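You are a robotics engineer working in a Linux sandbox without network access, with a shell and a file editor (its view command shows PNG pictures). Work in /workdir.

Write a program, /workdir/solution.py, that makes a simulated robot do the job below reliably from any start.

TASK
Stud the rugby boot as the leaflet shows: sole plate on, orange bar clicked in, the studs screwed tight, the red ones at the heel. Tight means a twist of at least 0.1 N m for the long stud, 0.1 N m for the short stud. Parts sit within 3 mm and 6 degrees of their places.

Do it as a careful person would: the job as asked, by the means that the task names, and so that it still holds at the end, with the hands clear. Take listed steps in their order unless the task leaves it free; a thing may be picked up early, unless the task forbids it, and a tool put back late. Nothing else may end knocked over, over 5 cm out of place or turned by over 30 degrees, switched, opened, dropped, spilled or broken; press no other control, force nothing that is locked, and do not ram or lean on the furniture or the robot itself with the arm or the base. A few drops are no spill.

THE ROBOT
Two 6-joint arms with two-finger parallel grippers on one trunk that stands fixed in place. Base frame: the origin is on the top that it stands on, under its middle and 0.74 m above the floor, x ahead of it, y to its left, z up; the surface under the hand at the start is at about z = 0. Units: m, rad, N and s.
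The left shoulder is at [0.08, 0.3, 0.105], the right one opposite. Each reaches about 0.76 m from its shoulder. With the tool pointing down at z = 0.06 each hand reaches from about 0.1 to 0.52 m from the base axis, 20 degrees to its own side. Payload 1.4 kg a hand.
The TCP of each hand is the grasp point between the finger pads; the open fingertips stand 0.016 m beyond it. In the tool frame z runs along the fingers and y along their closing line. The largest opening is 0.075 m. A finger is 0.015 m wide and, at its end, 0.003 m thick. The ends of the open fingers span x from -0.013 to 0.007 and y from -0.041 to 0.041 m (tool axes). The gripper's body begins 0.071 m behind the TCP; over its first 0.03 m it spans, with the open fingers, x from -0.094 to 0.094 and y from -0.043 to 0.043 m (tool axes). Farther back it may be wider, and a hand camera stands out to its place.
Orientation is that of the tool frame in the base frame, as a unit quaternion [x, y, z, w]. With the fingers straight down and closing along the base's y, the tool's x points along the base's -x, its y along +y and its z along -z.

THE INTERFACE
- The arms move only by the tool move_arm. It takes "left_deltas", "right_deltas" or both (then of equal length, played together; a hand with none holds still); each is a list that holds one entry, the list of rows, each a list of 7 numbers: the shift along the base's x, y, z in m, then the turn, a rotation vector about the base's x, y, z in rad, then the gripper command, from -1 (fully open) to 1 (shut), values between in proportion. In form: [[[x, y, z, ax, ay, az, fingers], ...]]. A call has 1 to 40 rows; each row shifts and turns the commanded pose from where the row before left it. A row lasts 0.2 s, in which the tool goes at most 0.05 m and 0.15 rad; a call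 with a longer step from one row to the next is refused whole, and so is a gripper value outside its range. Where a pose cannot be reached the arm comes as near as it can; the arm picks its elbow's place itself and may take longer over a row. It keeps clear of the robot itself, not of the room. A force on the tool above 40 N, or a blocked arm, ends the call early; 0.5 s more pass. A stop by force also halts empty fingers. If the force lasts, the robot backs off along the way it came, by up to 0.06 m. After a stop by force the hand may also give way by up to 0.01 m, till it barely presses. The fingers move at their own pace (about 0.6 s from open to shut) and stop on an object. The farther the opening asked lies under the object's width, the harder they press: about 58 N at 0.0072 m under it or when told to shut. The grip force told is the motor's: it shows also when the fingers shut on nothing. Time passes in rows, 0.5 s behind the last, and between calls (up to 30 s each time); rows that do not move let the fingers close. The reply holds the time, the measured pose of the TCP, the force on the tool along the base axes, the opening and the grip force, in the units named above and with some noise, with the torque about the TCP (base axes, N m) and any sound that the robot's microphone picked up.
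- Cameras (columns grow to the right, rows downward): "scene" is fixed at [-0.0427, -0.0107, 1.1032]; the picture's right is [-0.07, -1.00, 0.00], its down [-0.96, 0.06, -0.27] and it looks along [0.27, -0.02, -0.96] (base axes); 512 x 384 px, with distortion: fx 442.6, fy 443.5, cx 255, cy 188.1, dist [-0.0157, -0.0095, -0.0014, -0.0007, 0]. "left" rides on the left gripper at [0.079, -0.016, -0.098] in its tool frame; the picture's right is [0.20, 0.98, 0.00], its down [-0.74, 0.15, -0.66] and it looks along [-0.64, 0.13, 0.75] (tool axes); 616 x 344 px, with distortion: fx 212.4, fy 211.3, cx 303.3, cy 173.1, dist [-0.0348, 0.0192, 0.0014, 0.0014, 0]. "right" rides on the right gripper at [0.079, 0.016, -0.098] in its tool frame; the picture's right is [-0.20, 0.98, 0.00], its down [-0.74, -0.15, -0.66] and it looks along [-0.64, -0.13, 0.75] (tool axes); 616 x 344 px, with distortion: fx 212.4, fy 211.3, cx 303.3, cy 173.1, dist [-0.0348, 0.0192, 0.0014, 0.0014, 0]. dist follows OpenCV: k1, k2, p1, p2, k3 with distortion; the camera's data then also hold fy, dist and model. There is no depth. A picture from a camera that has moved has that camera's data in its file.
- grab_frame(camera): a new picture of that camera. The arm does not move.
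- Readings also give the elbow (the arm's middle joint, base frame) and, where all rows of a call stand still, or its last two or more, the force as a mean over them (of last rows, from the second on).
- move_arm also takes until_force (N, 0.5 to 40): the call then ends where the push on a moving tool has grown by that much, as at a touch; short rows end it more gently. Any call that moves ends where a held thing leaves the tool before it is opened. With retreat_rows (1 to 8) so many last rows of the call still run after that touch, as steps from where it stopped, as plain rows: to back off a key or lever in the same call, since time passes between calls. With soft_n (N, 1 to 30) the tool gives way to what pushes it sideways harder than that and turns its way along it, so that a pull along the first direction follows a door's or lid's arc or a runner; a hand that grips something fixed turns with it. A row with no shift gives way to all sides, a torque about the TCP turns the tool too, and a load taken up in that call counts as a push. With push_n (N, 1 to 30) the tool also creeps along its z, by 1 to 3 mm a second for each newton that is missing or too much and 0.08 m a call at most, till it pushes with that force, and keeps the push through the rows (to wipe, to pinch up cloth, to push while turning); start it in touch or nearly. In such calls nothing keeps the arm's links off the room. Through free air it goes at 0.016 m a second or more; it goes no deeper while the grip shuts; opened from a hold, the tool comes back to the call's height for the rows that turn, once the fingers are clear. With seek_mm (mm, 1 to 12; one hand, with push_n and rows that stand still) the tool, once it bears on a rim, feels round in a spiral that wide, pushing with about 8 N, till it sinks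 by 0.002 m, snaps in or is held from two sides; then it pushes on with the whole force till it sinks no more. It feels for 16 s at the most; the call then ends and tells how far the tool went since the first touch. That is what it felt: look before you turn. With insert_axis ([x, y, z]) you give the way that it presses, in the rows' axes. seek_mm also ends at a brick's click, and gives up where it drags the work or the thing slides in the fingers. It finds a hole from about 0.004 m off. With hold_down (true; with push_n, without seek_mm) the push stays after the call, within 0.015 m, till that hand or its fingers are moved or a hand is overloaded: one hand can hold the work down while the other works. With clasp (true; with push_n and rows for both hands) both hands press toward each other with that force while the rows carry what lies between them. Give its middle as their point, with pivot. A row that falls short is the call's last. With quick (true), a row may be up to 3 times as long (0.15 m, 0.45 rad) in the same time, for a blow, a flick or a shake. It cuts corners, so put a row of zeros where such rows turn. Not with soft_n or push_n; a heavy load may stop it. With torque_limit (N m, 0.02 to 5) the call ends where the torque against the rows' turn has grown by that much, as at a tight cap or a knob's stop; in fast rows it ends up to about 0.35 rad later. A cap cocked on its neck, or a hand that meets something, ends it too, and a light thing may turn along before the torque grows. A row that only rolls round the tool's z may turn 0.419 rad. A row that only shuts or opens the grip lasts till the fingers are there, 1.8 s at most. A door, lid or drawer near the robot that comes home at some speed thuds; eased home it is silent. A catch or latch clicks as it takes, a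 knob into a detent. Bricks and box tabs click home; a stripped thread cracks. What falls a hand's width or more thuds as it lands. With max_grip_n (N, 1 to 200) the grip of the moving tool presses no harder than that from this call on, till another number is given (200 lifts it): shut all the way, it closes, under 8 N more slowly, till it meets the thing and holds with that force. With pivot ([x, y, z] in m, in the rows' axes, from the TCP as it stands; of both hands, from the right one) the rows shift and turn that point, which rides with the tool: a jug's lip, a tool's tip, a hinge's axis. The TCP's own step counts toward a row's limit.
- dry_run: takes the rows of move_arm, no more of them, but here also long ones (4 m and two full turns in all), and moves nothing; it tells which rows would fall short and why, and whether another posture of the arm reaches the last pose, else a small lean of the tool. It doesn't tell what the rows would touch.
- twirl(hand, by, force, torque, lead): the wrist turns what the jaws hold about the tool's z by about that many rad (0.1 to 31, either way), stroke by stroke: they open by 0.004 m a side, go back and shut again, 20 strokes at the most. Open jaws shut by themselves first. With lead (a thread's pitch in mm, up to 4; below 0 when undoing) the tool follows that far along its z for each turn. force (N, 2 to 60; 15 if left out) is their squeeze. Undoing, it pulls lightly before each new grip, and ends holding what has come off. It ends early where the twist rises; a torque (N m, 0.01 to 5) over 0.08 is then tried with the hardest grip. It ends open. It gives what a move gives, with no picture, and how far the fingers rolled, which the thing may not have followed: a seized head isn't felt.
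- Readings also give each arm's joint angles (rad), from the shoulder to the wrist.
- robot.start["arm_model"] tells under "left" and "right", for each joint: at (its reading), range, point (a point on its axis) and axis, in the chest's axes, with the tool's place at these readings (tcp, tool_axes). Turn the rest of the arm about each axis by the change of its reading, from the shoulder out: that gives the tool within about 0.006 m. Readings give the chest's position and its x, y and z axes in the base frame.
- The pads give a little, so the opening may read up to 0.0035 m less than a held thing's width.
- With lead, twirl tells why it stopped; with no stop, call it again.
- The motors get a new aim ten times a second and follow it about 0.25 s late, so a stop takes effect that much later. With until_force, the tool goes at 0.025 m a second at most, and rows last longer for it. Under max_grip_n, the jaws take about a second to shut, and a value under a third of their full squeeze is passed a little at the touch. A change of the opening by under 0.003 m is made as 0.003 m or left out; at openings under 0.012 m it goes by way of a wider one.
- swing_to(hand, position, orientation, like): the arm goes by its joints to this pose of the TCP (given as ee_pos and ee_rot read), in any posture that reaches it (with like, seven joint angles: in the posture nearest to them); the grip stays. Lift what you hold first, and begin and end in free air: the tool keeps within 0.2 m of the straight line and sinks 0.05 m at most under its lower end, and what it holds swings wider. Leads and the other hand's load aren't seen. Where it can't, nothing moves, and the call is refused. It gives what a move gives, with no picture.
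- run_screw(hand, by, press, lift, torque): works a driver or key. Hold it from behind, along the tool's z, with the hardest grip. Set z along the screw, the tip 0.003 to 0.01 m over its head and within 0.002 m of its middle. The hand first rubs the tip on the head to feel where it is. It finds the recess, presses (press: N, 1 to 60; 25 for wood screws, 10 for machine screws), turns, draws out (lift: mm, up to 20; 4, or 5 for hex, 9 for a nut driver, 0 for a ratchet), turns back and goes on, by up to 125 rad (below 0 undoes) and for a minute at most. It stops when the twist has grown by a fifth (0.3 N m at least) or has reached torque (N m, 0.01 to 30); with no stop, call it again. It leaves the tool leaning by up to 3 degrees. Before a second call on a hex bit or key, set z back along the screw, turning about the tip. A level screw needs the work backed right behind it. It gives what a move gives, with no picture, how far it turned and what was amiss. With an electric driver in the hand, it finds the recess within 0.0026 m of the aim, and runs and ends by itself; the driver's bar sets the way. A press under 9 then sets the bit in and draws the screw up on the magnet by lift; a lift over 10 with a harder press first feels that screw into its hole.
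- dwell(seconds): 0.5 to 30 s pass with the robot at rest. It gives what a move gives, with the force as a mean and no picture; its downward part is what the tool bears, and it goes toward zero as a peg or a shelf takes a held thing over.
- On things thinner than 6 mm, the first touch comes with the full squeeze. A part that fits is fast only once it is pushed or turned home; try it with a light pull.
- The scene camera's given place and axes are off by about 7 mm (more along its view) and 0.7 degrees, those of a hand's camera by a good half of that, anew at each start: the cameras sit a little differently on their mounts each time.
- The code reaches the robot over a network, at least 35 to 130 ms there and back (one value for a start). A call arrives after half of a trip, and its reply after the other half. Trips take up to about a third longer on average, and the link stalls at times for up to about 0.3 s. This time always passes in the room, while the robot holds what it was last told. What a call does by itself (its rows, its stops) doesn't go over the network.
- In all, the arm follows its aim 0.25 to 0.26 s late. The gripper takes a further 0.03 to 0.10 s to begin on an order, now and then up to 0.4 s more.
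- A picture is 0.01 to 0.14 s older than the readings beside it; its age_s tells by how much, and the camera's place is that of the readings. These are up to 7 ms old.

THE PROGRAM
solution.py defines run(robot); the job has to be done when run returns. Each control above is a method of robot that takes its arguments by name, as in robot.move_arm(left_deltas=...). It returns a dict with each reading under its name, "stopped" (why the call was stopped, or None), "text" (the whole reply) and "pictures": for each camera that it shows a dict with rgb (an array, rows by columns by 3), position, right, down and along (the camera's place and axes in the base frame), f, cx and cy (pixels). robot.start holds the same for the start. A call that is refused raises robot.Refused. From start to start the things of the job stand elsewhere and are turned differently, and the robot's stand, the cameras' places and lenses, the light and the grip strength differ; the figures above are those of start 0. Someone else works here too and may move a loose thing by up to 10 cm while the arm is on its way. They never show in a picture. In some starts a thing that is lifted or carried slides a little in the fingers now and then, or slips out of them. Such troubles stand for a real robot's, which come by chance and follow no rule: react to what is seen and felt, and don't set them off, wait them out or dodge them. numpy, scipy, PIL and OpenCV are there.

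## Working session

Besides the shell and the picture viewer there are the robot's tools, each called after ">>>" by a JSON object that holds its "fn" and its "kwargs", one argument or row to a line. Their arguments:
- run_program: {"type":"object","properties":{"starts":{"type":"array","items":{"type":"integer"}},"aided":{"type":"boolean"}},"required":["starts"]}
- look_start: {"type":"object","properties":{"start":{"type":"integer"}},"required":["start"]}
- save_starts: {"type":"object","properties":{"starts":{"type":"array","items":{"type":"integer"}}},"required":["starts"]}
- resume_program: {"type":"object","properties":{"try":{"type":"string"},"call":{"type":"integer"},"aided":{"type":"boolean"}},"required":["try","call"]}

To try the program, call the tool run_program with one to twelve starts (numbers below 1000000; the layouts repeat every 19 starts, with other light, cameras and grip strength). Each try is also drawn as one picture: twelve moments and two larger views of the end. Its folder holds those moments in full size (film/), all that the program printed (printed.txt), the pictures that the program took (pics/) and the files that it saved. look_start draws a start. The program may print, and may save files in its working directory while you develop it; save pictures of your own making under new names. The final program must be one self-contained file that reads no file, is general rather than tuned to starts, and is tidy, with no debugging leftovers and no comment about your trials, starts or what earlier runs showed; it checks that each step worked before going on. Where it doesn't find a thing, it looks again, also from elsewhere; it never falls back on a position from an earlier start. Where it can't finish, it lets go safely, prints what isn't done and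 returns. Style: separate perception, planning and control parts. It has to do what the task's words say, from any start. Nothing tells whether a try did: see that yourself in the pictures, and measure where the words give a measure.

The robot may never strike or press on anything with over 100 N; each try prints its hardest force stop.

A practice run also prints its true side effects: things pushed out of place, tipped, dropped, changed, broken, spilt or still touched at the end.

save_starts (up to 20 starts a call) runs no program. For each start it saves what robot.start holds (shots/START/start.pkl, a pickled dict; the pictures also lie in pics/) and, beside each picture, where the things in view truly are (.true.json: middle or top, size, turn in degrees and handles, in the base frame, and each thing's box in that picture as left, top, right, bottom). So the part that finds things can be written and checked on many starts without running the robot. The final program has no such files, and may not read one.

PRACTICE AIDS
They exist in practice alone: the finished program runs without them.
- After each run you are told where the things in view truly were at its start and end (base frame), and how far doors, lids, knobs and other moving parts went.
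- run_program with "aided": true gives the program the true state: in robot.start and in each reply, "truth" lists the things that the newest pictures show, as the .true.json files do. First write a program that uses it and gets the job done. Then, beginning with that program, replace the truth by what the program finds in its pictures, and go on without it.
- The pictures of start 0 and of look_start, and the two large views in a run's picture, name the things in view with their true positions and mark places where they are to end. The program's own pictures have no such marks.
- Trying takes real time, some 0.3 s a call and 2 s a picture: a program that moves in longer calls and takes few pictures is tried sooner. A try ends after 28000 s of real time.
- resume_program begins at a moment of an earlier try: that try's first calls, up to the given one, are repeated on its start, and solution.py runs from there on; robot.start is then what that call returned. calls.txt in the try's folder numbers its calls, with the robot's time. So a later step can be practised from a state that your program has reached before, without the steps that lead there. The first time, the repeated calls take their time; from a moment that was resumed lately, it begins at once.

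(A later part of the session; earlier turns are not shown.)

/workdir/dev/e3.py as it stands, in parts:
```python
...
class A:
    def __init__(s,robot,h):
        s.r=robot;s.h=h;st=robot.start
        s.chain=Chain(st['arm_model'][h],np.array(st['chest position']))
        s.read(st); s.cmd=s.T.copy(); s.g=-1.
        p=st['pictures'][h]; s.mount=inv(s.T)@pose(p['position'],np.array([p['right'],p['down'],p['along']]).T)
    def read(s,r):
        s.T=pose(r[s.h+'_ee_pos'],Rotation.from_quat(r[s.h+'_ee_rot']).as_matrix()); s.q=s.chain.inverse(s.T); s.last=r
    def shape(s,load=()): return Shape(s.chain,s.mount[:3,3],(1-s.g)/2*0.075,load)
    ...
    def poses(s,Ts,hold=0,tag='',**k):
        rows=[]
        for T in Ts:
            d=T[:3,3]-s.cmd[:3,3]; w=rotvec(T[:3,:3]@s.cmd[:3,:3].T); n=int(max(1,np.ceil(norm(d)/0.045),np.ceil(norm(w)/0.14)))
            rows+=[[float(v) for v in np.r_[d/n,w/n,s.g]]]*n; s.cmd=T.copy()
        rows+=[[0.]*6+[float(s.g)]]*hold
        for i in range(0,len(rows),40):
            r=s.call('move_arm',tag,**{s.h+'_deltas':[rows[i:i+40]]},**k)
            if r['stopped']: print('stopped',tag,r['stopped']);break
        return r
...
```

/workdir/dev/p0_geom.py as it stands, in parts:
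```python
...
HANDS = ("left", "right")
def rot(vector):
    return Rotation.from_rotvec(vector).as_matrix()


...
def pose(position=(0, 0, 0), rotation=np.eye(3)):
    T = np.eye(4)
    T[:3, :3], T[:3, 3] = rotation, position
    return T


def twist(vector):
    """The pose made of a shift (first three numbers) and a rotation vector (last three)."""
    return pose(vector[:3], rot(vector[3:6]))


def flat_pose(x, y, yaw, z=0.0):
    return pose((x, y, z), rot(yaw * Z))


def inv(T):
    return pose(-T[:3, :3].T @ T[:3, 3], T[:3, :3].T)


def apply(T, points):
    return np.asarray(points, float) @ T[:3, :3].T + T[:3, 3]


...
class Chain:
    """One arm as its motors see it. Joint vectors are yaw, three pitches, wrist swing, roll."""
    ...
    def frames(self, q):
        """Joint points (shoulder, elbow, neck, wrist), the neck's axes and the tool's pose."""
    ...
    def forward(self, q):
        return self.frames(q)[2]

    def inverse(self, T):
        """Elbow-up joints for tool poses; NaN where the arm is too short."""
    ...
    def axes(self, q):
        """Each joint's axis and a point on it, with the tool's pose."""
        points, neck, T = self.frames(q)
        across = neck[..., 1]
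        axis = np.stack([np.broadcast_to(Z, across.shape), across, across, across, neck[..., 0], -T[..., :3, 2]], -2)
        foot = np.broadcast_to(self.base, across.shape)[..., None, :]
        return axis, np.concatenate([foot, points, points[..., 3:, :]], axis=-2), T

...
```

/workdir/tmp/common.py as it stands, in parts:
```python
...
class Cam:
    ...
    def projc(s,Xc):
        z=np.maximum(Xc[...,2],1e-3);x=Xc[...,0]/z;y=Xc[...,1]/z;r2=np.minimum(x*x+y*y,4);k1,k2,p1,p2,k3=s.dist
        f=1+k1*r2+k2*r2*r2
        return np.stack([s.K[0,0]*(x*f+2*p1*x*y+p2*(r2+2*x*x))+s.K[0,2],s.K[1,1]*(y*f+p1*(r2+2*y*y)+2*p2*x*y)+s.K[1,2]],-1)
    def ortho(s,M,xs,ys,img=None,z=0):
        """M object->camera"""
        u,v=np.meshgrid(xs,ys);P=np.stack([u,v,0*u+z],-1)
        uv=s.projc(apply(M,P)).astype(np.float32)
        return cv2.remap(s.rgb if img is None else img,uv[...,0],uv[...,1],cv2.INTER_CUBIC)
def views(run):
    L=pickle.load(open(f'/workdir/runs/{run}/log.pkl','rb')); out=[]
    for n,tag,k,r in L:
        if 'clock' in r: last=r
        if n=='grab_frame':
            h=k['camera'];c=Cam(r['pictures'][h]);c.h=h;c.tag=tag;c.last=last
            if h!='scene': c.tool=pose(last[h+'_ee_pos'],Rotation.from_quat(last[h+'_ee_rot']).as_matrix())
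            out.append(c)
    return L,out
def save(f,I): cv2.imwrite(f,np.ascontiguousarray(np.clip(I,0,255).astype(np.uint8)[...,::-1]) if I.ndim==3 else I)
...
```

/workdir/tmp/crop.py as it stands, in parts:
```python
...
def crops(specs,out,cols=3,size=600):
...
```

View /workdir/tmp/a.png

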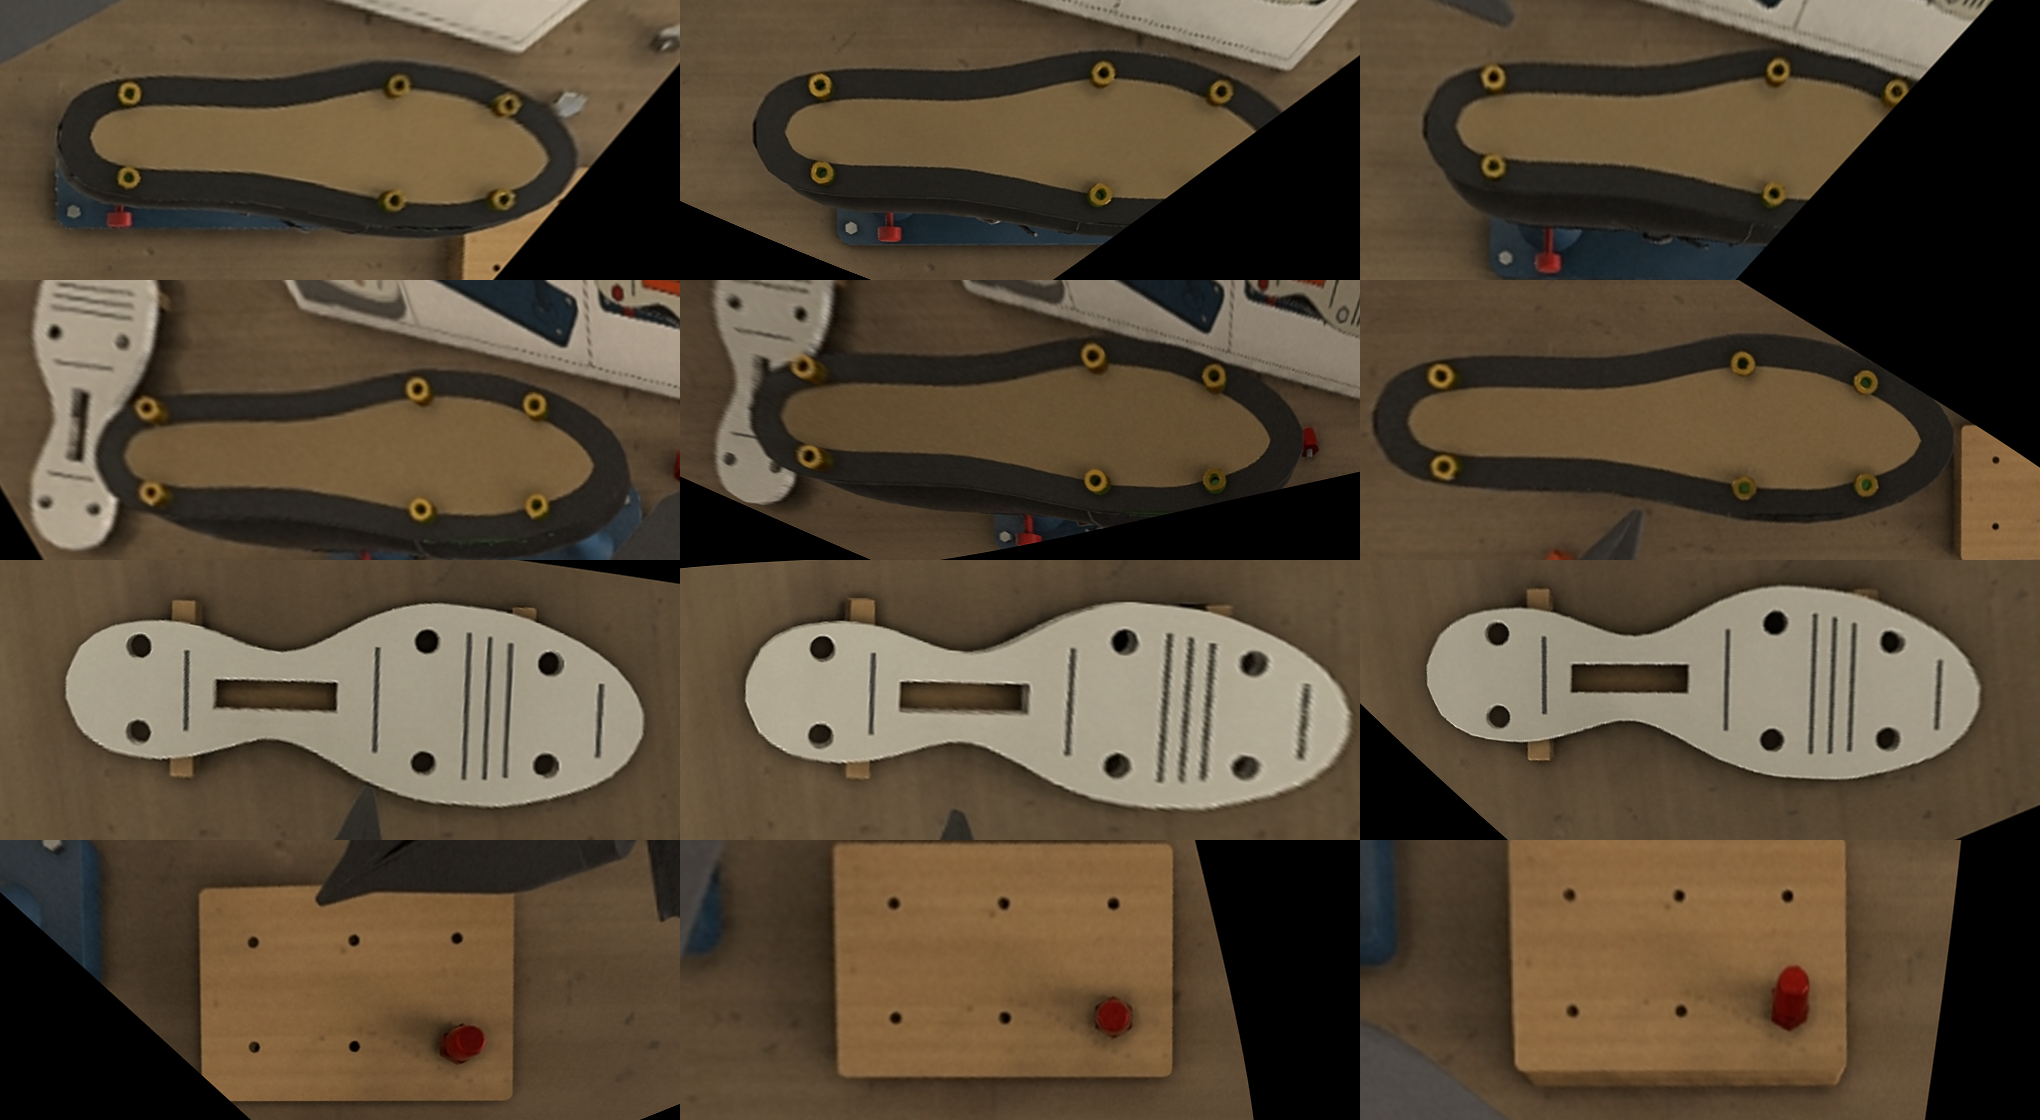

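```bash
cd /workdir; cat > tmp/learn.py <<'E'
exec(open('/workdir/tmp/common.py').read())
from scipy.ndimage import gaussian_filter1d
L,V=views('005_start0')
HOLES=np.array([(-0.106,0.021),(-0.106,-0.021),(0.034,0.03),(0.034,-0.03),(0.094,0.025),(0.094,-0.025)])
HH=np.array([(x,y) for x in(-0.052,0,0.052) for y in(0.027,-0.027)])
res=0.0005
xs=np.arange(-0.18,0.18,res);ys=np.arange(-0.09,0.09,res)
def chan(c,kind):
    f=c.rgb.astype(np.float32)
    if kind=='boot': return (f[...,0]+f[...,1])/2-1.5*f[...,2]
    return -f.mean(2)
def tmpl(kind):
    r=np.hypot(*np.meshgrid(np.arange(-16,17)*res,np.arange(-16,17)*res))
    t={'boot':(r<0.0057)&(r>0.003),'plate':r<0.006,'holder':r<0.003}[kind]
    return cv2.GaussianBlur(t.astype(np.float32),(0,0),1)
def finger(c):
    m=np.zeros(c.rgb.shape[:2],np.uint8)
    pts=np.array([(296,140),(250,235),(222,290),(170,300),(165,344),(425,344),(420,262),(365,262),(345,205)]) if c.h=='right' else np.array([(306,140),(245,245),(243,262),(190,262),(190,344),(430,344),(425,285),(375,280),(365,235)])
    cv2.fillPoly(m,[pts],1); return 1-cv2.dilate(m,np.ones((9,9),np.uint8)).astype(np.float32)
out=[];dbg=[]
for i,c in enumerate(V):
    kind='boot' if c.tag=='boot' else 'plate' if c.h=='left' else 'holder'
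    O={'boot':flat_pose(0.372,0.0,-np.pi/2,0.146),'plate':flat_pose(0.509,0.336,np.radians(-9),0.017),'holder':flat_pose(0.32,-0.28,np.radians(-90),0.015)}[kind]
    P=HH if kind=='holder' else HOLES
    M=inv(c.T)@O; I=chan(c,kind); t=tmpl(kind); fm=finger(c)
    def resp(M):
        R=c.ortho(M,xs,ys,I); ok=cv2.erode((c.ortho(M,xs,ys,fm)>0.9).astype(np.uint8),np.ones((27,27),np.uint8))
        S=cv2.matchTemplate(R,t,cv2.TM_CCOEFF_NORMED); S=cv2.copyMakeBorder(S,16,16,16,16,0)*ok; return S
    S=resp(M); Sd=cv2.dilate(np.maximum(S,0)**3,np.ones((11,11),np.uint8)); best=(-1,)
    for yaw in np.arange(-0.1,0.11,0.02):
      for sc in (0.9,0.95,1,1.05,1.1):
        Q=sc*P@rot(yaw*Z)[:2,:2].T; u=((Q[:,0]-xs[0])/res).astype(int);v=((Q[:,1]-ys[0])/res).astype(int)
        A=sum(Sd[b-60:b+61,a-60:a+61] for a,b in zip(u,v)); k=np.unravel_index(A.argmax(),A.shape)
        if A.max()>best[0]: best=(A.max(),Q+np.array([k[1]-60,k[0]-60])*res)
    Q=best[1]
    for it in range(3):
        uv=[];ids=[]
        for j,qq in enumerate(Q):
            a=int(round((qq[0]-xs[0])/res));b=int(round((qq[1]-ys[0])/res));w=9 if it==0 else 5
            W=S[b-w:b+w+1,a-w:a+w+1];k=np.unravel_index(W.argmax(),W.shape);b+=k[0]-w;a+=k[1]-w
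            if W.max()<(0.5 if kind=='boot' else 0.6) or (kind=='holder' and j==5) or S[b-1:b+2,a-1:a+2].min()<=0: continue
            da=(S[b,a-1]-S[b,a+1])/(2*(S[b,a-1]+S[b,a+1]-2*S[b,a]));db=(S[b-1,a]-S[b+1,a])/(2*(S[b-1,a]+S[b+1,a]-2*S[b,a]))
            uv.append(c.projc(apply(M,[xs[a]+da*res,ys[b]+db*res,0])));ids.append(j)
        if len(ids)<4: break
        P3=np.c_[P,np.zeros(6)]; uv=np.array(uv);M0=M
        r=least_squares(lambda x:np.r_[(c.projc(apply(M0@twist(x),P3[ids]))-uv).ravel(),x[3:]*0.5],np.zeros(6)); M=M0@twist(r.x); S=resp(M); Q=P
    else:
        rms=np.sqrt(np.mean(r.fun[:-3]**2)); out.append((i,kind,ids,uv,M,rms)); print(i,kind,ids,'%.2f'%rms,end=' | ')
pickle.dump(out,open('/workdir/tmp/pts.pkl','wb'))
# geometry check
for kind,P in(('boot',HOLES),('plate',HOLES),('holder',HH)):
    o=[x for x in out if x[1]==kind and x[5]<0.6 and len(x[2])>4]
    def f(x):
        Q=np.c_[P+x[:12].reshape(6,2),np.zeros(6)]
        return np.concatenate([(V[i].projc(apply(M@twist(x[12+6*k:18+6*k]),Q[ids]))-uv).ravel() for k,(i,_,ids,uv,M,_) in enumerate(o)]+[x[:12]*30])
    r=least_squares(f,np.zeros(12+6*len(o)));print('\n',kind,len(o),np.sqrt(np.mean(r.fun**2)),((P+r.x[:12].reshape(6,2))*1000).round(2).tolist())
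E
python3 tmp/learn.py
```

```text
0 boot [0, 1, 2, 3, 4, 5] 0.69 | 1 boot [0, 2, 3, 4, 5] 0.69 | 2 boot [0, 1, 2, 3, 4, 5] 0.67 | 3 boot [0, 2, 3, 4] 0.59 | 4 boot [0, 1, 2, 3, 4] 0.87 | 5 boot [0, 1, 2, 3, 4] 0.91 | 7 boot [0, 1, 2, 3] 0.12 | 8 boot [0, 1, 2, 3, 4, 5] 0.60 | 9 boot [0, 1, 2, 3, 4, 5] 0.50 | 10 boot [0, 2, 3, 4, 5] 0.59 | 13 boot [2, 3, 4, 5] 0.26 | 15 boot [0, 1, 2, 3] 0.30 | 16 boot [0, 1, 2, 3, 4, 5] 0.49 | 17 boot [0, 1, 2, 3, 4] 0.42 | 18 boot [0, 1, 2, 3] 0.02 | 19 boot [0, 1, 2, 3] 0.16 | 21 boot [0, 1, 2, 3, 4, 5] 0.45 | 22 plate [2, 3, 4, 5] 0.04 | 24 plate [2, 3, 4, 5] 0.11 | 25 plate [0, 1, 2, 3, 4, 5] 0.81 | 26 plate [1, 2, 3, 4] 0.78 | 28 plate [0, 1, 2, 3, 4, 5] 0.80 | 29 plate [0, 1, 2, 3, 4, 5] 0.67 | 30 plate [2, 3, 4, 5] 0.21 | 32 plate [0, 1, 2, 3, 4, 5] 1.03 | 33 plate [0, 1, 2, 4] 0.46 | 34 plate [0, 1, 2, 3, 4, 5] 0.65 | 35 plate [2, 3, 4, 5] 0.07 | 36 plate [0, 1, 2, 3, 4, 5] 0.84 | 37 plate [1, 2, 3, 4, 5] 0.63 | 38 plate [2, 3, 4, 5] 0.08 | 39 plate [0, 1, 2, 3, 4, 5] 0.76 | 40 plate [0, 1, 2, 3, 4, 5] 0.91 | 41 plate [0, 1, 2, 3, 4, 5] 0.79 | 42 plate [0, 1, 2, 3] 0.39 | 43 plate [2, 3, 4, 5] 0.11 | 44 boot [0, 1, 2, 3, 4, 5] 0.52 | 45 boot [0, 2, 3, 4, 5] 0.60 | 46 boot [0, 2, 3, 4, 5] 0.74 | 47 boot [0, 1, 3, 4, 5] 0.91 | 48 boot [0, 1, 2, 3, 4, 5] 0.73 | 50 boot [2, 3, 4, 5] 0.18 | 51 boot [0, 1, 2, 3, 4, 5] 0.91 | 52 boot [0, 1, 2, 3, 4, 5] 1.09 | 53 boot [0, 1, 2, 3, 4] 0.44 | 54 boot [2, 3, 4, 5] 0.45 | 55 boot [0, 1, 2, 3, 5] 0.69 | 56 boot [0, 1, 2, 3, 4, 5] 1.04 | 57 boot [0, 1, 2, 4, 5] 0.95 | 58 boot [0, 1, 2, 3, 4, 5] 0.69 | 59 boot [2, 3, 4, 5] 0.13 | 60 boot [2, 3, 4, 5] 0.12 | 61 boot [0, 1, 2, 3] 0.12 | 62 boot [2, 3, 4, 5] 0.52 | 63 boot [0, 1, 2, 3, 4] 1.10 | 64 boot [0, 1, 2, 3, 4, 5] 0.63 | 65 boot [2, 3, 4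, 5] 0.35 | 66 holder [0, 1, 2, 3, 4] 0.03 | 67 holder [0, 1, 2, 3, 4] 0.04 | 68 holder [0, 1, 2, 3, 4] 0.03 | 69 holder [0, 1, 2, 3, 4] 0.02 | 70 holder [1, 2, 3, 4] 0.03 | 71 holder [0, 1, 2, 3, 4] 0.02 | 72 holder [0, 1, 2, 3, 4] 0.05 | 73 holder [0, 1, 2, 3, 4] 0.04 | 74 holder [1, 2, 3, 4] 0.10 | 75 holder [0, 2, 3, 4] 0.04 | 76 holder [0, 1, 2, 3, 4] 0.03 | 77 holder [0, 1, 2, 3, 4] 0.04 | 78 holder [0, 1, 2, 3] 0.06 | 79 holder [0, 2, 3, 4] 0.01 | 80 holder [0, 1, 2, 3, 4] 0.03 | 81 holder [1, 2, 3, 4] 0.01 | 83 holder [0, 1, 2, 3, 4] 0.01 | 84 holder [0, 1, 2, 3, 4] 0.04 | 85 holder [0, 1, 2, 3, 4] 0.03 | 86 holder [0, 1, 2, 3, 4] 0.02 | 87 holder [0, 1, 2, 3, 4] 0.04 | 
 boot 9 0.07682715454577772 [[-106.93, 20.96], [-105.85, -21.11], [33.83, 30.36], [35.52, -28.01], [92.93, 23.12], [94.49, -25.33]]

 plate 0 0.0 [[-106.0, 21.0], [-106.0, -21.0], [34.0, 30.0], [34.0, -30.0], [94.0, 25.0], [94.0, -25.0]]

 holder 15 0.029530752197125563 [[-52.03, 27.0], [-52.0, -26.99], [0.01, 27.0], [0.04, -26.99], [51.99, 26.98], [52.0, -27.0]]
```

```bash
cd /workdir; cat > tmp/learn2.py <<'E'
exec(open('/workdir/tmp/common.py').read())
L,V=views('005_start0'); out=pickle.load(open('/workdir/tmp/pts.pkl','rb'))
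P=np.array([(-0.106,0.021),(-0.106,-0.021),(0.034,0.03),(0.034,-0.03),(0.094,0.025),(0.094,-0.025)])
for kind in('boot','plate'):
    o=[x for x in out if x[1]==kind and len(x[2])>4]
    def f(x):
        Q=np.c_[P+x[:12].reshape(6,2),np.zeros(6)]
        return np.concatenate([(V[i].projc(apply(M@twist(x[12+6*k:18+6*k]),Q[ids]))-uv).ravel() for k,(i,_,ids,uv,M,_) in enumerate(o)]+[[(Q[0,0]-Q[1,0])*1e4,x[1]*1e4+x[3]*1e4,x[0]*1e4,(x[8]-x[0])*1e4]])
    r=least_squares(f,np.zeros(12+6*len(o)),loss='soft_l1',f_scale=0.2);print(kind,len(o),np.sqrt(np.mean(r.fun**2)),((P+r.x[:12].reshape(6,2))*1000).round(2).tolist())
E
python3 tmp/learn2.py
```

```text
boot 25 0.10473949048691132 [[-106.0, 21.15], [-106.0, -21.15], [35.09, 26.84], [35.3, -31.87], [94.0, 17.95], [94.27, -30.9]]
plate 10 0.05534391144063027 [[-106.0, 21.32], [-106.0, -21.32], [34.96, 27.09], [34.96, -32.35], [94.0, 17.85], [94.04, -31.61]]
```

```bash
cd /workdir; sed -i 's/^HOLES=.*/HOLES=np.array([(-0.106,0.0212),(-0.106,-0.0212),(0.035,0.027),(0.035,-0.0322),(0.094,0.018),(0.094,-0.0313)])/' tmp/learn.py; python3 tmp/learn.py | tail -6; cat > tmp/learn3.py <<'E'
exec(open('/workdir/tmp/common.py').read())
L,V=views('005_start0'); out=pickle.load(open('/workdir/tmp/pts.pkl','rb'))
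res=0.0002;xs=np.arange(-0.16,0.16,res);ys=np.arange(0.06,-0.06,-res)
ims=[]
for kind,z in(('boot',0),('boot',-0.004),('plate',0)):
    A=[]
    for i,k,ids,uv,M,rms in out:
        if k==kind and len(ids)==6 and rms<0.2: A.append(V[i].ortho(M,xs,ys,z=z).astype(np.float32)); A[-1]*=100/np.median(A[-1][250:350,400:1200])
    print(len(A)); I=np.median(A,0); ims.append(I*(1.0 if kind=='boot' else 1.8)); np.save(f'/workdir/tmp/mean_{kind}{z}.npy',I)
save('/workdir/tmp/a.png',np.vstack(ims))
E
python3 tmp/learn3.py
```

```text
0 boot [0, 1, 2, 3, 4, 5] 0.20 | 1 boot [0, 2, 3, 4, 5] 0.19 | 2 boot [0, 1, 2, 3, 4, 5] 0.11 | 3 boot [0, 2, 3, 4] 0.08 | 4 boot [0, 1, 2, 3, 4] 0.09 | 5 boot [0, 1, 2, 3, 4] 0.09 | 7 boot [0, 1, 2, 3] 0.04 | 8 boot [0, 1, 2, 3, 4, 5] 0.21 | 9 boot [0, 1, 2, 3, 4, 5] 0.16 | 10 boot [0, 2, 3, 4, 5] 0.20 | 13 boot [2, 3, 4, 5] 0.13 | 15 boot [0, 1, 2, 3] 0.15 | 16 boot [0, 1, 2, 3, 4, 5] 0.07 | 17 boot [0, 1, 2, 3, 4] 0.06 | 18 boot [0, 1, 2, 3] 0.06 | 19 boot [0, 1, 2, 3] 0.08 | 21 boot [0, 1, 2, 3, 4, 5] 0.11 | 22 plate [2, 3, 4, 5] 0.06 | 24 plate [2, 3, 4, 5] 0.01 | 25 plate [0, 1, 2, 3, 4, 5] 0.11 | 26 plate [1, 2, 3, 4] 0.04 | 28 plate [0, 1, 2, 3, 4, 5] 0.10 | 29 plate [0, 1, 2, 3, 4, 5] 0.09 | 30 plate [2, 3, 4, 5] 0.03 | 32 plate [0, 1, 2, 3, 4, 5] 0.08 | 33 plate [0, 1, 2, 4] 0.04 | 34 plate [0, 1, 2, 3, 4, 5] 0.07 | 35 plate [2, 3, 4, 5] 0.01 | 36 plate [0, 1, 2, 3, 4, 5] 0.11 | 37 plate [1, 2, 3, 4, 5] 0.07 | 38 plate [2, 3, 4, 5] 0.02 | 39 plate [0, 1, 2, 3, 4, 5] 0.09 | 40 plate [0, 1, 2, 3, 4, 5] 0.11 | 41 plate [0, 1, 2, 3, 4, 5] 0.05 | 42 plate [0, 1, 2, 3] 0.03 | 43 plate [2, 3, 4, 5] 0.02 | 44 boot [0, 1, 2, 3, 4, 5] 0.10 | 45 boot [0, 2, 3, 4, 5] 0.08 | 46 boot [0, 2, 3, 4, 5] 0.07 | 47 boot [0, 1, 3, 4, 5] 0.05 | 48 boot [0, 1, 2,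 3, 4, 5] 0.16 | 50 boot [2, 3, 4, 5] 0.06 | 51 boot [0, 1, 2, 3, 4, 5] 0.04 | 52 boot [0, 1, 2, 3, 4, 5] 0.10 | 53 boot [0, 1, 2, 3, 4] 0.07 | 54 boot [2, 3, 4, 5] 0.09 | 55 boot [0, 1, 2, 3, 5] 0.20 | 56 boot [0, 1, 2, 3, 4, 5] 0.13 | 57 boot [0, 1, 2, 4, 5] 0.08 | 58 boot [0, 1, 2, 3, 4, 5] 0.08 | 59 boot [2, 3, 4, 5] 0.11 | 60 boot [2, 3, 4, 5] 0.05 | 61 boot [0, 1, 2, 3] 0.08 | 62 boot [2, 3, 4, 5] 0.01 | 63 boot [0, 1, 2, 3, 4] 0.25 | 64 boot [0, 1, 2, 3, 4, 5] 0.09 | 65 boot [2, 3, 4, 5] 0.08 | 66 holder [0, 1, 2, 3, 4] 0.03 | 67 holder [0, 1, 2, 3, 4] 0.04 | 68 holder [0, 1, 2, 3, 4] 0.03 | 69 holder [0, 1, 2, 3, 4] 0.02 | 70 holder [1, 2, 3, 4] 0.03 | 71 holder [0, 1, 2, 3, 4] 0.02 | 72 holder [0, 1, 2, 3, 4] 0.05 | 73 holder [0, 1, 2, 3, 4] 0.04 | 74 holder [1, 2, 3, 4] 0.10 | 75 holder [0, 2, 3, 4] 0.04 | 76 holder [0, 1, 2, 3, 4] 0.03 | 77 holder [0, 1, 2, 3, 4] 0.04 | 78 holder [0, 1, 2, 3] 0.06 | 79 holder [0, 2, 3, 4] 0.01 | 80 holder [0, 1, 2, 3, 4] 0.03 | 81 holder [1, 2, 3, 4] 0.01 | 83 holder [0, 1, 2, 3, 4] 0.01 | 84 holder [0, 1, 2, 3, 4] 0.04 | 85 holder [0, 1, 2, 3, 4] 0.03 | 86 holder [0, 1, 2, 3, 4] 0.02 | 87 holder [0, 1, 2, 3, 4] 0.04 | 
 boot 25 0.09591568753449235 [[-106.08, 21.2], [-106.11, -21.12], [35.01, 26.73], [35.18, -32.0], [93.9, 17.75], [94.11, -31.05]]

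 plate 10 0.05465354596909009 [[-105.97, 21.29], [-105.93, -21.32], [34.93, 27.18], [34.97, -32.23], [93.96, 18.0], [94.03, -31.43]]

 holder 15 0.029530752197125563 [[-52.03, 27.0], [-52.0, -26.99], [0.01, 27.0], [0.04, -26.99], [51.99, 26.98], [52.0, -27.0]]
11
11
9
```

View /workdir/tmp/a.png

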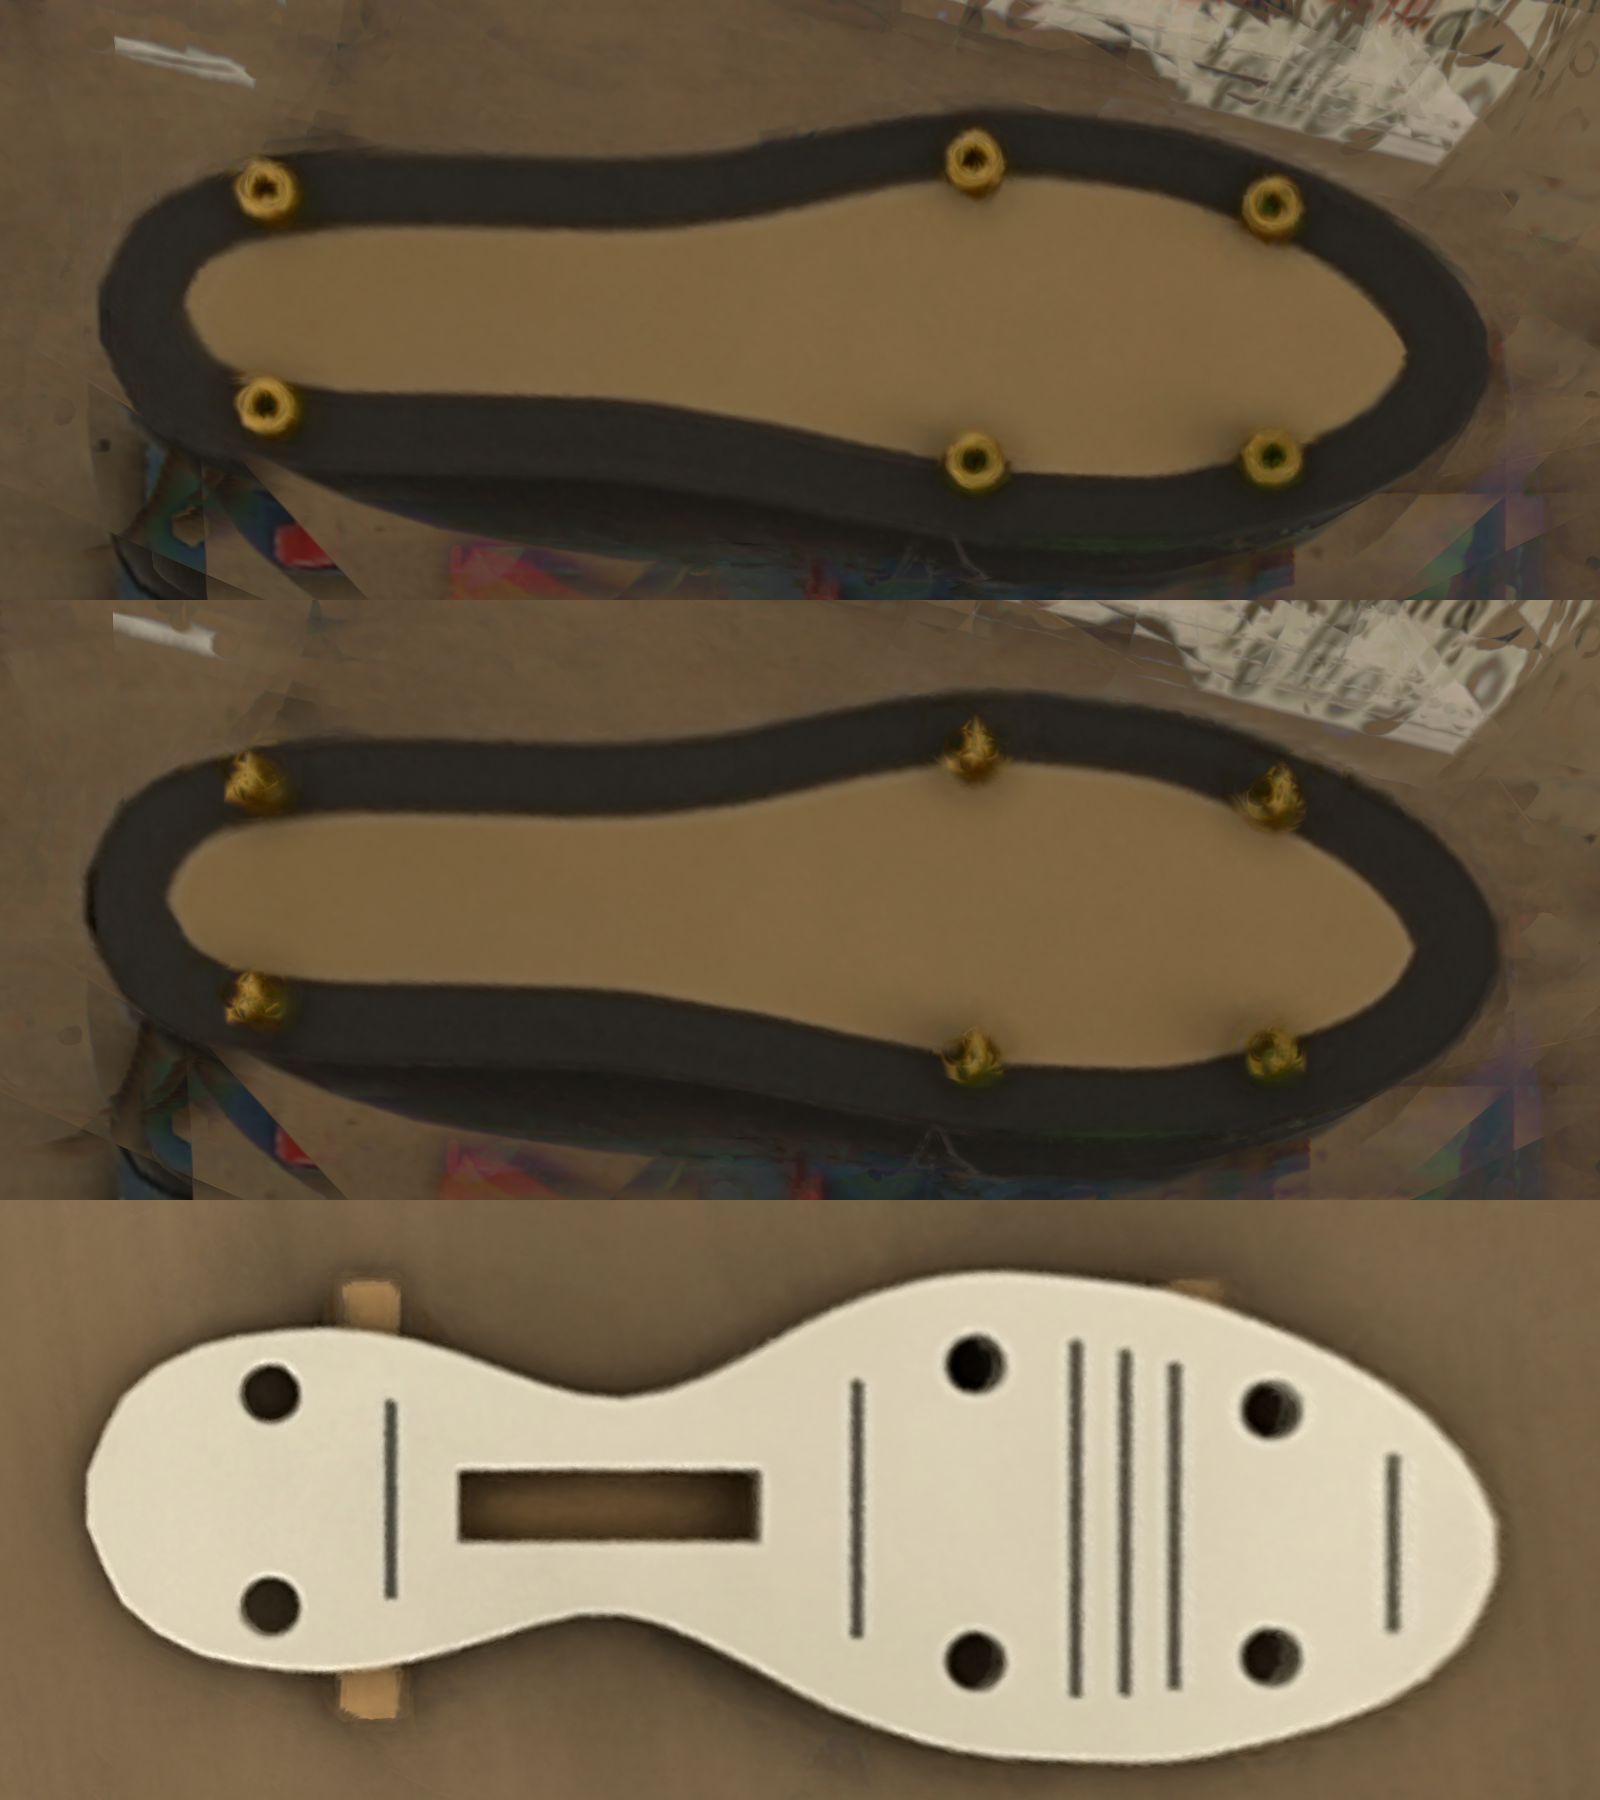

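```bash
cd /workdir; cat > tmp/kinfit.py <<'E'
exec(open('/workdir/tmp/common.py').read())
L,V=views('005_start0'); out=pickle.load(open('/workdir/tmp/pts.pkl','rb'))
st=L[0][3]
CH={h:Chain(st['arm_model'][h],np.array(st['chest position'])) for h in HANDS}
MO={h:np.mean([inv(c.tool)@c.T for c in V if c.h==h],0) for h in HANDS}
for h in HANDS: MO[h][:3,:3]=Rotation.from_matrix(MO[h][:3,:3]).as_matrix()
cmd={h:pose(st[h+'_ee_pos'],Rotation.from_quat(st[h+'_ee_rot']).as_matrix()) for h in HANDS}; k=0
for n,tag,kw,r in L:
    if n=='move_arm':
        for h in HANDS:
            for row in kw.get(h+'_deltas',[[]])[0]: cmd[h]=pose(cmd[h][:3,3]+row[:3],rot(row[3:6])@cmd[h][:3,:3])
    if n=='grab_frame':
        c=V[k];k+=1;c.q=CH[c.h].inverse(c.T@inv(MO[c.h]));c.e=CH[c.h].inverse(cmd[c.h])-c.q
def grav(ch,q):
    ax,pt,T=ch.axes(q); P=ch.frames(q)[0]
    ms=[(1,1.4,(P[0]+P[1])/2),(2,1.0,(P[1]+P[2])/2),(3,0.45,P[3]+0.04*ax[4]),(4,0.4,P[3]),(5,0.6,apply(T,[-0.044,0,-0.09]))]
    return np.array([sum(np.dot(np.cross(c-pt[j],-9.81*m*Z),ax[j]) for jj,m,c in ms if jj>=j) for j in range(6)])
for c in V: c.g=grav(CH[c.h],c.q)
HOLES=np.array([(-0.106,0.0212,0),(-0.106,-0.0212,0),(0.035,0.027,0),(0.035,-0.0322,0),(0.094,0.018,0),(0.094,-0.0313,0)])
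HH=np.array([(x,y,0) for x in(-0.052,0,0.052) for y in(0.027,-0.027)])
O0={'boot':flat_pose(0.372,0.0,-np.pi/2,0.146),'plate':flat_pose(0.509,0.336,np.radians(-9),0.017),'holder':flat_pose(0.32,-0.28,np.radians(-90),0.015)}
def fit(terms):
    def f(x,raw=False):
        O={k:O0[k]@flat_pose(x[3*i],x[3*i+1],x[3*i+2],x[9]*(k=='boot')) for i,k in enumerate(O0)}
        R=[]
        for i,kind,ids,uv,M,rms in out:
            c=V[i];p=x[12:].reshape(2,len(terms),6)[HANDS.index(c.h)];d=dict(zip(terms,p));z=np.zeros(6)
            q=c.q+d.get('off',z)+d.get('flex',z)*c.g+d.get('play',z)*np.tanh(c.e/0.004)+d.get('gsign',z)*np.tanh(c.g/0.05)+d.get('gain',z)*c.q+d.get('s2',z)*np.sin(2*c.q)+d.get('c1',z)*np.cos(c.q)
            C=twist(d.get('base',z))@CH[c.h].forward(q)@MO[c.h]@twist(d.get('mount',z))
            P=(HH if kind=='holder' else HOLES*(1+x[10]))[ids]
            R.append((c.projc(apply(inv(C)@O[kind],P))-uv).ravel())
        if raw: return np.concatenate(R)
        return np.concatenate(R+[x[12:]*3,x[3:5]*100,x[6:9]*1000,x[11:12]])
    r=least_squares(f,np.zeros(12+12*len(terms)),loss='soft_l1',f_scale=1,max_nfev=15,x_scale=0.01)
    print(terms,'rms px %.2f'%np.sqrt(np.mean(f(r.x,True)**2)),'obj',(r.x[:11]*1000).round(1))
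    for j,t in enumerate(terms): print('   ',t.ljust(6),*[(r.x[12:].reshape(2,-1,6)[a,j]*1000).round(1) for a in(0,1)])
for t in sys.argv[1:]: fit(t.split(','))
E
time python3 tmp/kinfit.py off,mount off,mount,flex off,mount,flex,play off,mount,flex,gsign,play off,mount,flex,gsign,play,gain off,mount,flex,gsign,play,base
```

```text
['off', 'mount'] rms px 1.07 obj [ 0.5 -9.4 -2.9 -9.6  3.5 -4.1 -1.9 -8.9 -0.3 -2.3 10.3]
    off    [ 18.7   2.5   1.6  39.8 -35.9   6.7] [-8.8  0.5  4.5 32.6 26.7 -0.9]
    mount  [-2.1  2.  -6.4  6.1  7.4 -2.1] [ 5.1  0.4 -0.4  3.4 -0.8 -0.3]
['off', 'mount', 'flex'] rms px 0.94 obj [  1.9 -10.1  -5.7  -8.4   2.3  -7.4  -1.   -9.1  -0.5  -2.2  10.7]
    off    [ 15.9   1.6   9.9  35.7 -36.7   6.4] [-10.4 -15.4   0.7  29.7  26.   -1. ]
    mount  [-1.9  1.7 -5.8  6.9  6.6 -2.3] [4.7 0.  1.8 8.4 0.4 0.9]
    flex   [-0.  -0.2 -1.4  3.5  6.2  1.5] [ 0.   0.7  1.4  9.6 29.1 -1.3]
['off', 'mount', 'flex', 'play'] rms px 0.57 obj [  0.8 -10.1   0.1  -9.3   1.8  -2.1  -1.9  -8.7   0.   -2.6   7.2]
    off    [ 16.2  -7.4   4.4  36.  -37.3   8.5] [-8.6 -8.2  1.6 30.6 25.5  0. ]
    mount  [-1.7  0.5 -5.1  2.5  7.4 -4.5] [4.3 0.3 2.2 8.6 1.7 0.8]
    flex   [-0.   0.8 -0.   4.7  3.4  1.2] [ 0.   0.5  0.6  8.3 18.4  0.2]
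    play   [-4.2 -1.2 -0.1 -0.6 -1.5 -3.2] [-3.7 -0.1 -0.1 -0.7 -0.7 -1.5]
['off', 'mount', 'flex', 'gsign', 'play'] rms px 0.50 obj [  0.9 -10.4   0.1  -9.6   1.4  -2.9  -1.9  -9.2   0.1  -2.5   6.6]
    off    [ 15.3  -4.9   5.7  32.9 -36.9   8.3] [-7.9 -3.8  3.8 29.6 25.1 -0.1]
    mount  [-1.6  0.4 -5.3  1.4  6.6 -5. ] [4.1 0.6 2.1 9.1 2.  1.2]
    flex   [  0.    1.   -0.8   3.5 -14.5   3.3] [ 0.   0.3 -0.3  6.4 11.4  0.4]
    gsign  [ 0.  -4.9  5.7  2.4  3.7 65.9] [-0.  -3.8  3.8  2.3  1.4  8.7]
    play   [-4.  -1.4 -0.3 -0.5 -1.6 -2.7] [-3.8  0.1 -0.2 -1.  -0.7 -1.6]
['off', 'mount', 'flex', 'gsign', 'play', 'gain'] rms px 0.44 obj [  0.6 -12.2   1.2 -11.1   1.4  -0.8  -2.2 -10.5   0.2  -3.9   4.9]
    off    [ 15.8 -23.4  30.9  22.5 -36.8   9.4] [-6.3 -7.7  3.5 17.1 25.  -0.6]
    mount  [-2.   0.6 -4.7  2.   8.6 -4.5] [4.1 0.6 1.8 6.9 1.6 1.6]
    flex   [ 0.   5.8 -3.6  5.3  1.9  1.2] [ 0.   1.3  1.5  8.2 15.6 -0.1]
    gsign  [ -0.  -23.4  30.9   2.1   2.2  23.5] [ 0.  -7.7  3.5  1.7  1.5 -2.5]
    play   [-4.  -0.9  0.1 -0.6 -1.6 -2.5] [-3.8  0.2  0.1 -1.1 -0.8 -1.7]
    gain   [  3.5 -44.7  -9.8  -3.2   3.8  -0.5] [ 2.5 -0.9  0.1  6.5  3.3  0.2]
['off', 'mount', 'flex', 'gsign', 'play', 'base'] rms px 0.36 obj [ 2.2 -1.8 -2.8  3.2  1.7 -7.2  0.   0.4  0.  -4.1  8.6]
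    off    [  6.4   2.    3.6  30.1 -38.8   9.6] [-5.7  0.3  0.3 30.  25.5 -0.7]
    mount  [-1.6 -0.6 -4.5 -0.   7.6 -5.8] [ 4.1 -0.   2.2  6.9  1.6  1.7]
    flex   [ 0.   0.9 -0.   4.6  4.5  0.2] [ 0.   0.5  0.8  6.2 16.5 -0. ]
    gsign  [0.  2.  3.6 2.9 2.  4.5] [-0.   0.3  0.3  2.1  0.9 -0. ]
    play   [-4.1 -1.  -0.3 -0.7 -1.5 -2.6] [-3.8  0.2 -0.1 -1.1 -0.8 -1.4]
    base   [ 13.4   1.7  -3.3  -0.9 -20.7   2.5] [ 11.1  -1.7  -4.1   1.5 -17.5  -2.5]
real	0m47.308s
user	0m55.580s
sys	0m0.108s
```

```bash
cd /workdir
python3 - <<'E'
exec(open('/workdir/tmp/common.py').read())
sys.path.insert(0,'/workdir/tmp'); from crop import crops
S=[]
for s in (0,1,2,5,7,9,12,16):
    st=pickle.load(open(f'/workdir/shots/{s}/start.pkl','rb'))
    I=st['pictures']['right']['rgb'][...,::-1].copy()
    S+=[(I,240,172,32),(I,368,155,32)]
    p=st['pictures']['right'];print(s,p['f'],p['fy'],p['cx'],p['cy'],p['dist'])
crops(S,'/workdir/tmp/a.png',4,400)
E
```

```text
0 212.4 211.3 303.3 173.1 [-0.0348  0.0192  0.0014  0.0014  0.    ]
1 212.4 211.3 303.3 173.1 [-0.0348  0.0192  0.0014  0.0014  0.    ]
2 212.4 211.3 303.3 173.1 [-0.0348  0.0192  0.0014  0.0014  0.    ]
5 212.4 211.3 303.3 173.1 [-0.0348  0.0192  0.0014  0.0014  0.    ]
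7 212.4 211.3 303.3 173.1 [-0.0348  0.0192  0.0014  0.0014  0.    ]
9 212.4 211.3 303.3 173.1 [-0.0348  0.0192  0.0014  0.0014  0.    ]
12 212.4 211.3 303.3 173.1 [-0.0348  0.0192  0.0014  0.0014  0.    ]
16 212.4 211.3 303.3 173.1 [-0.0348  0.0192  0.0014  0.0014  0.    ]
```

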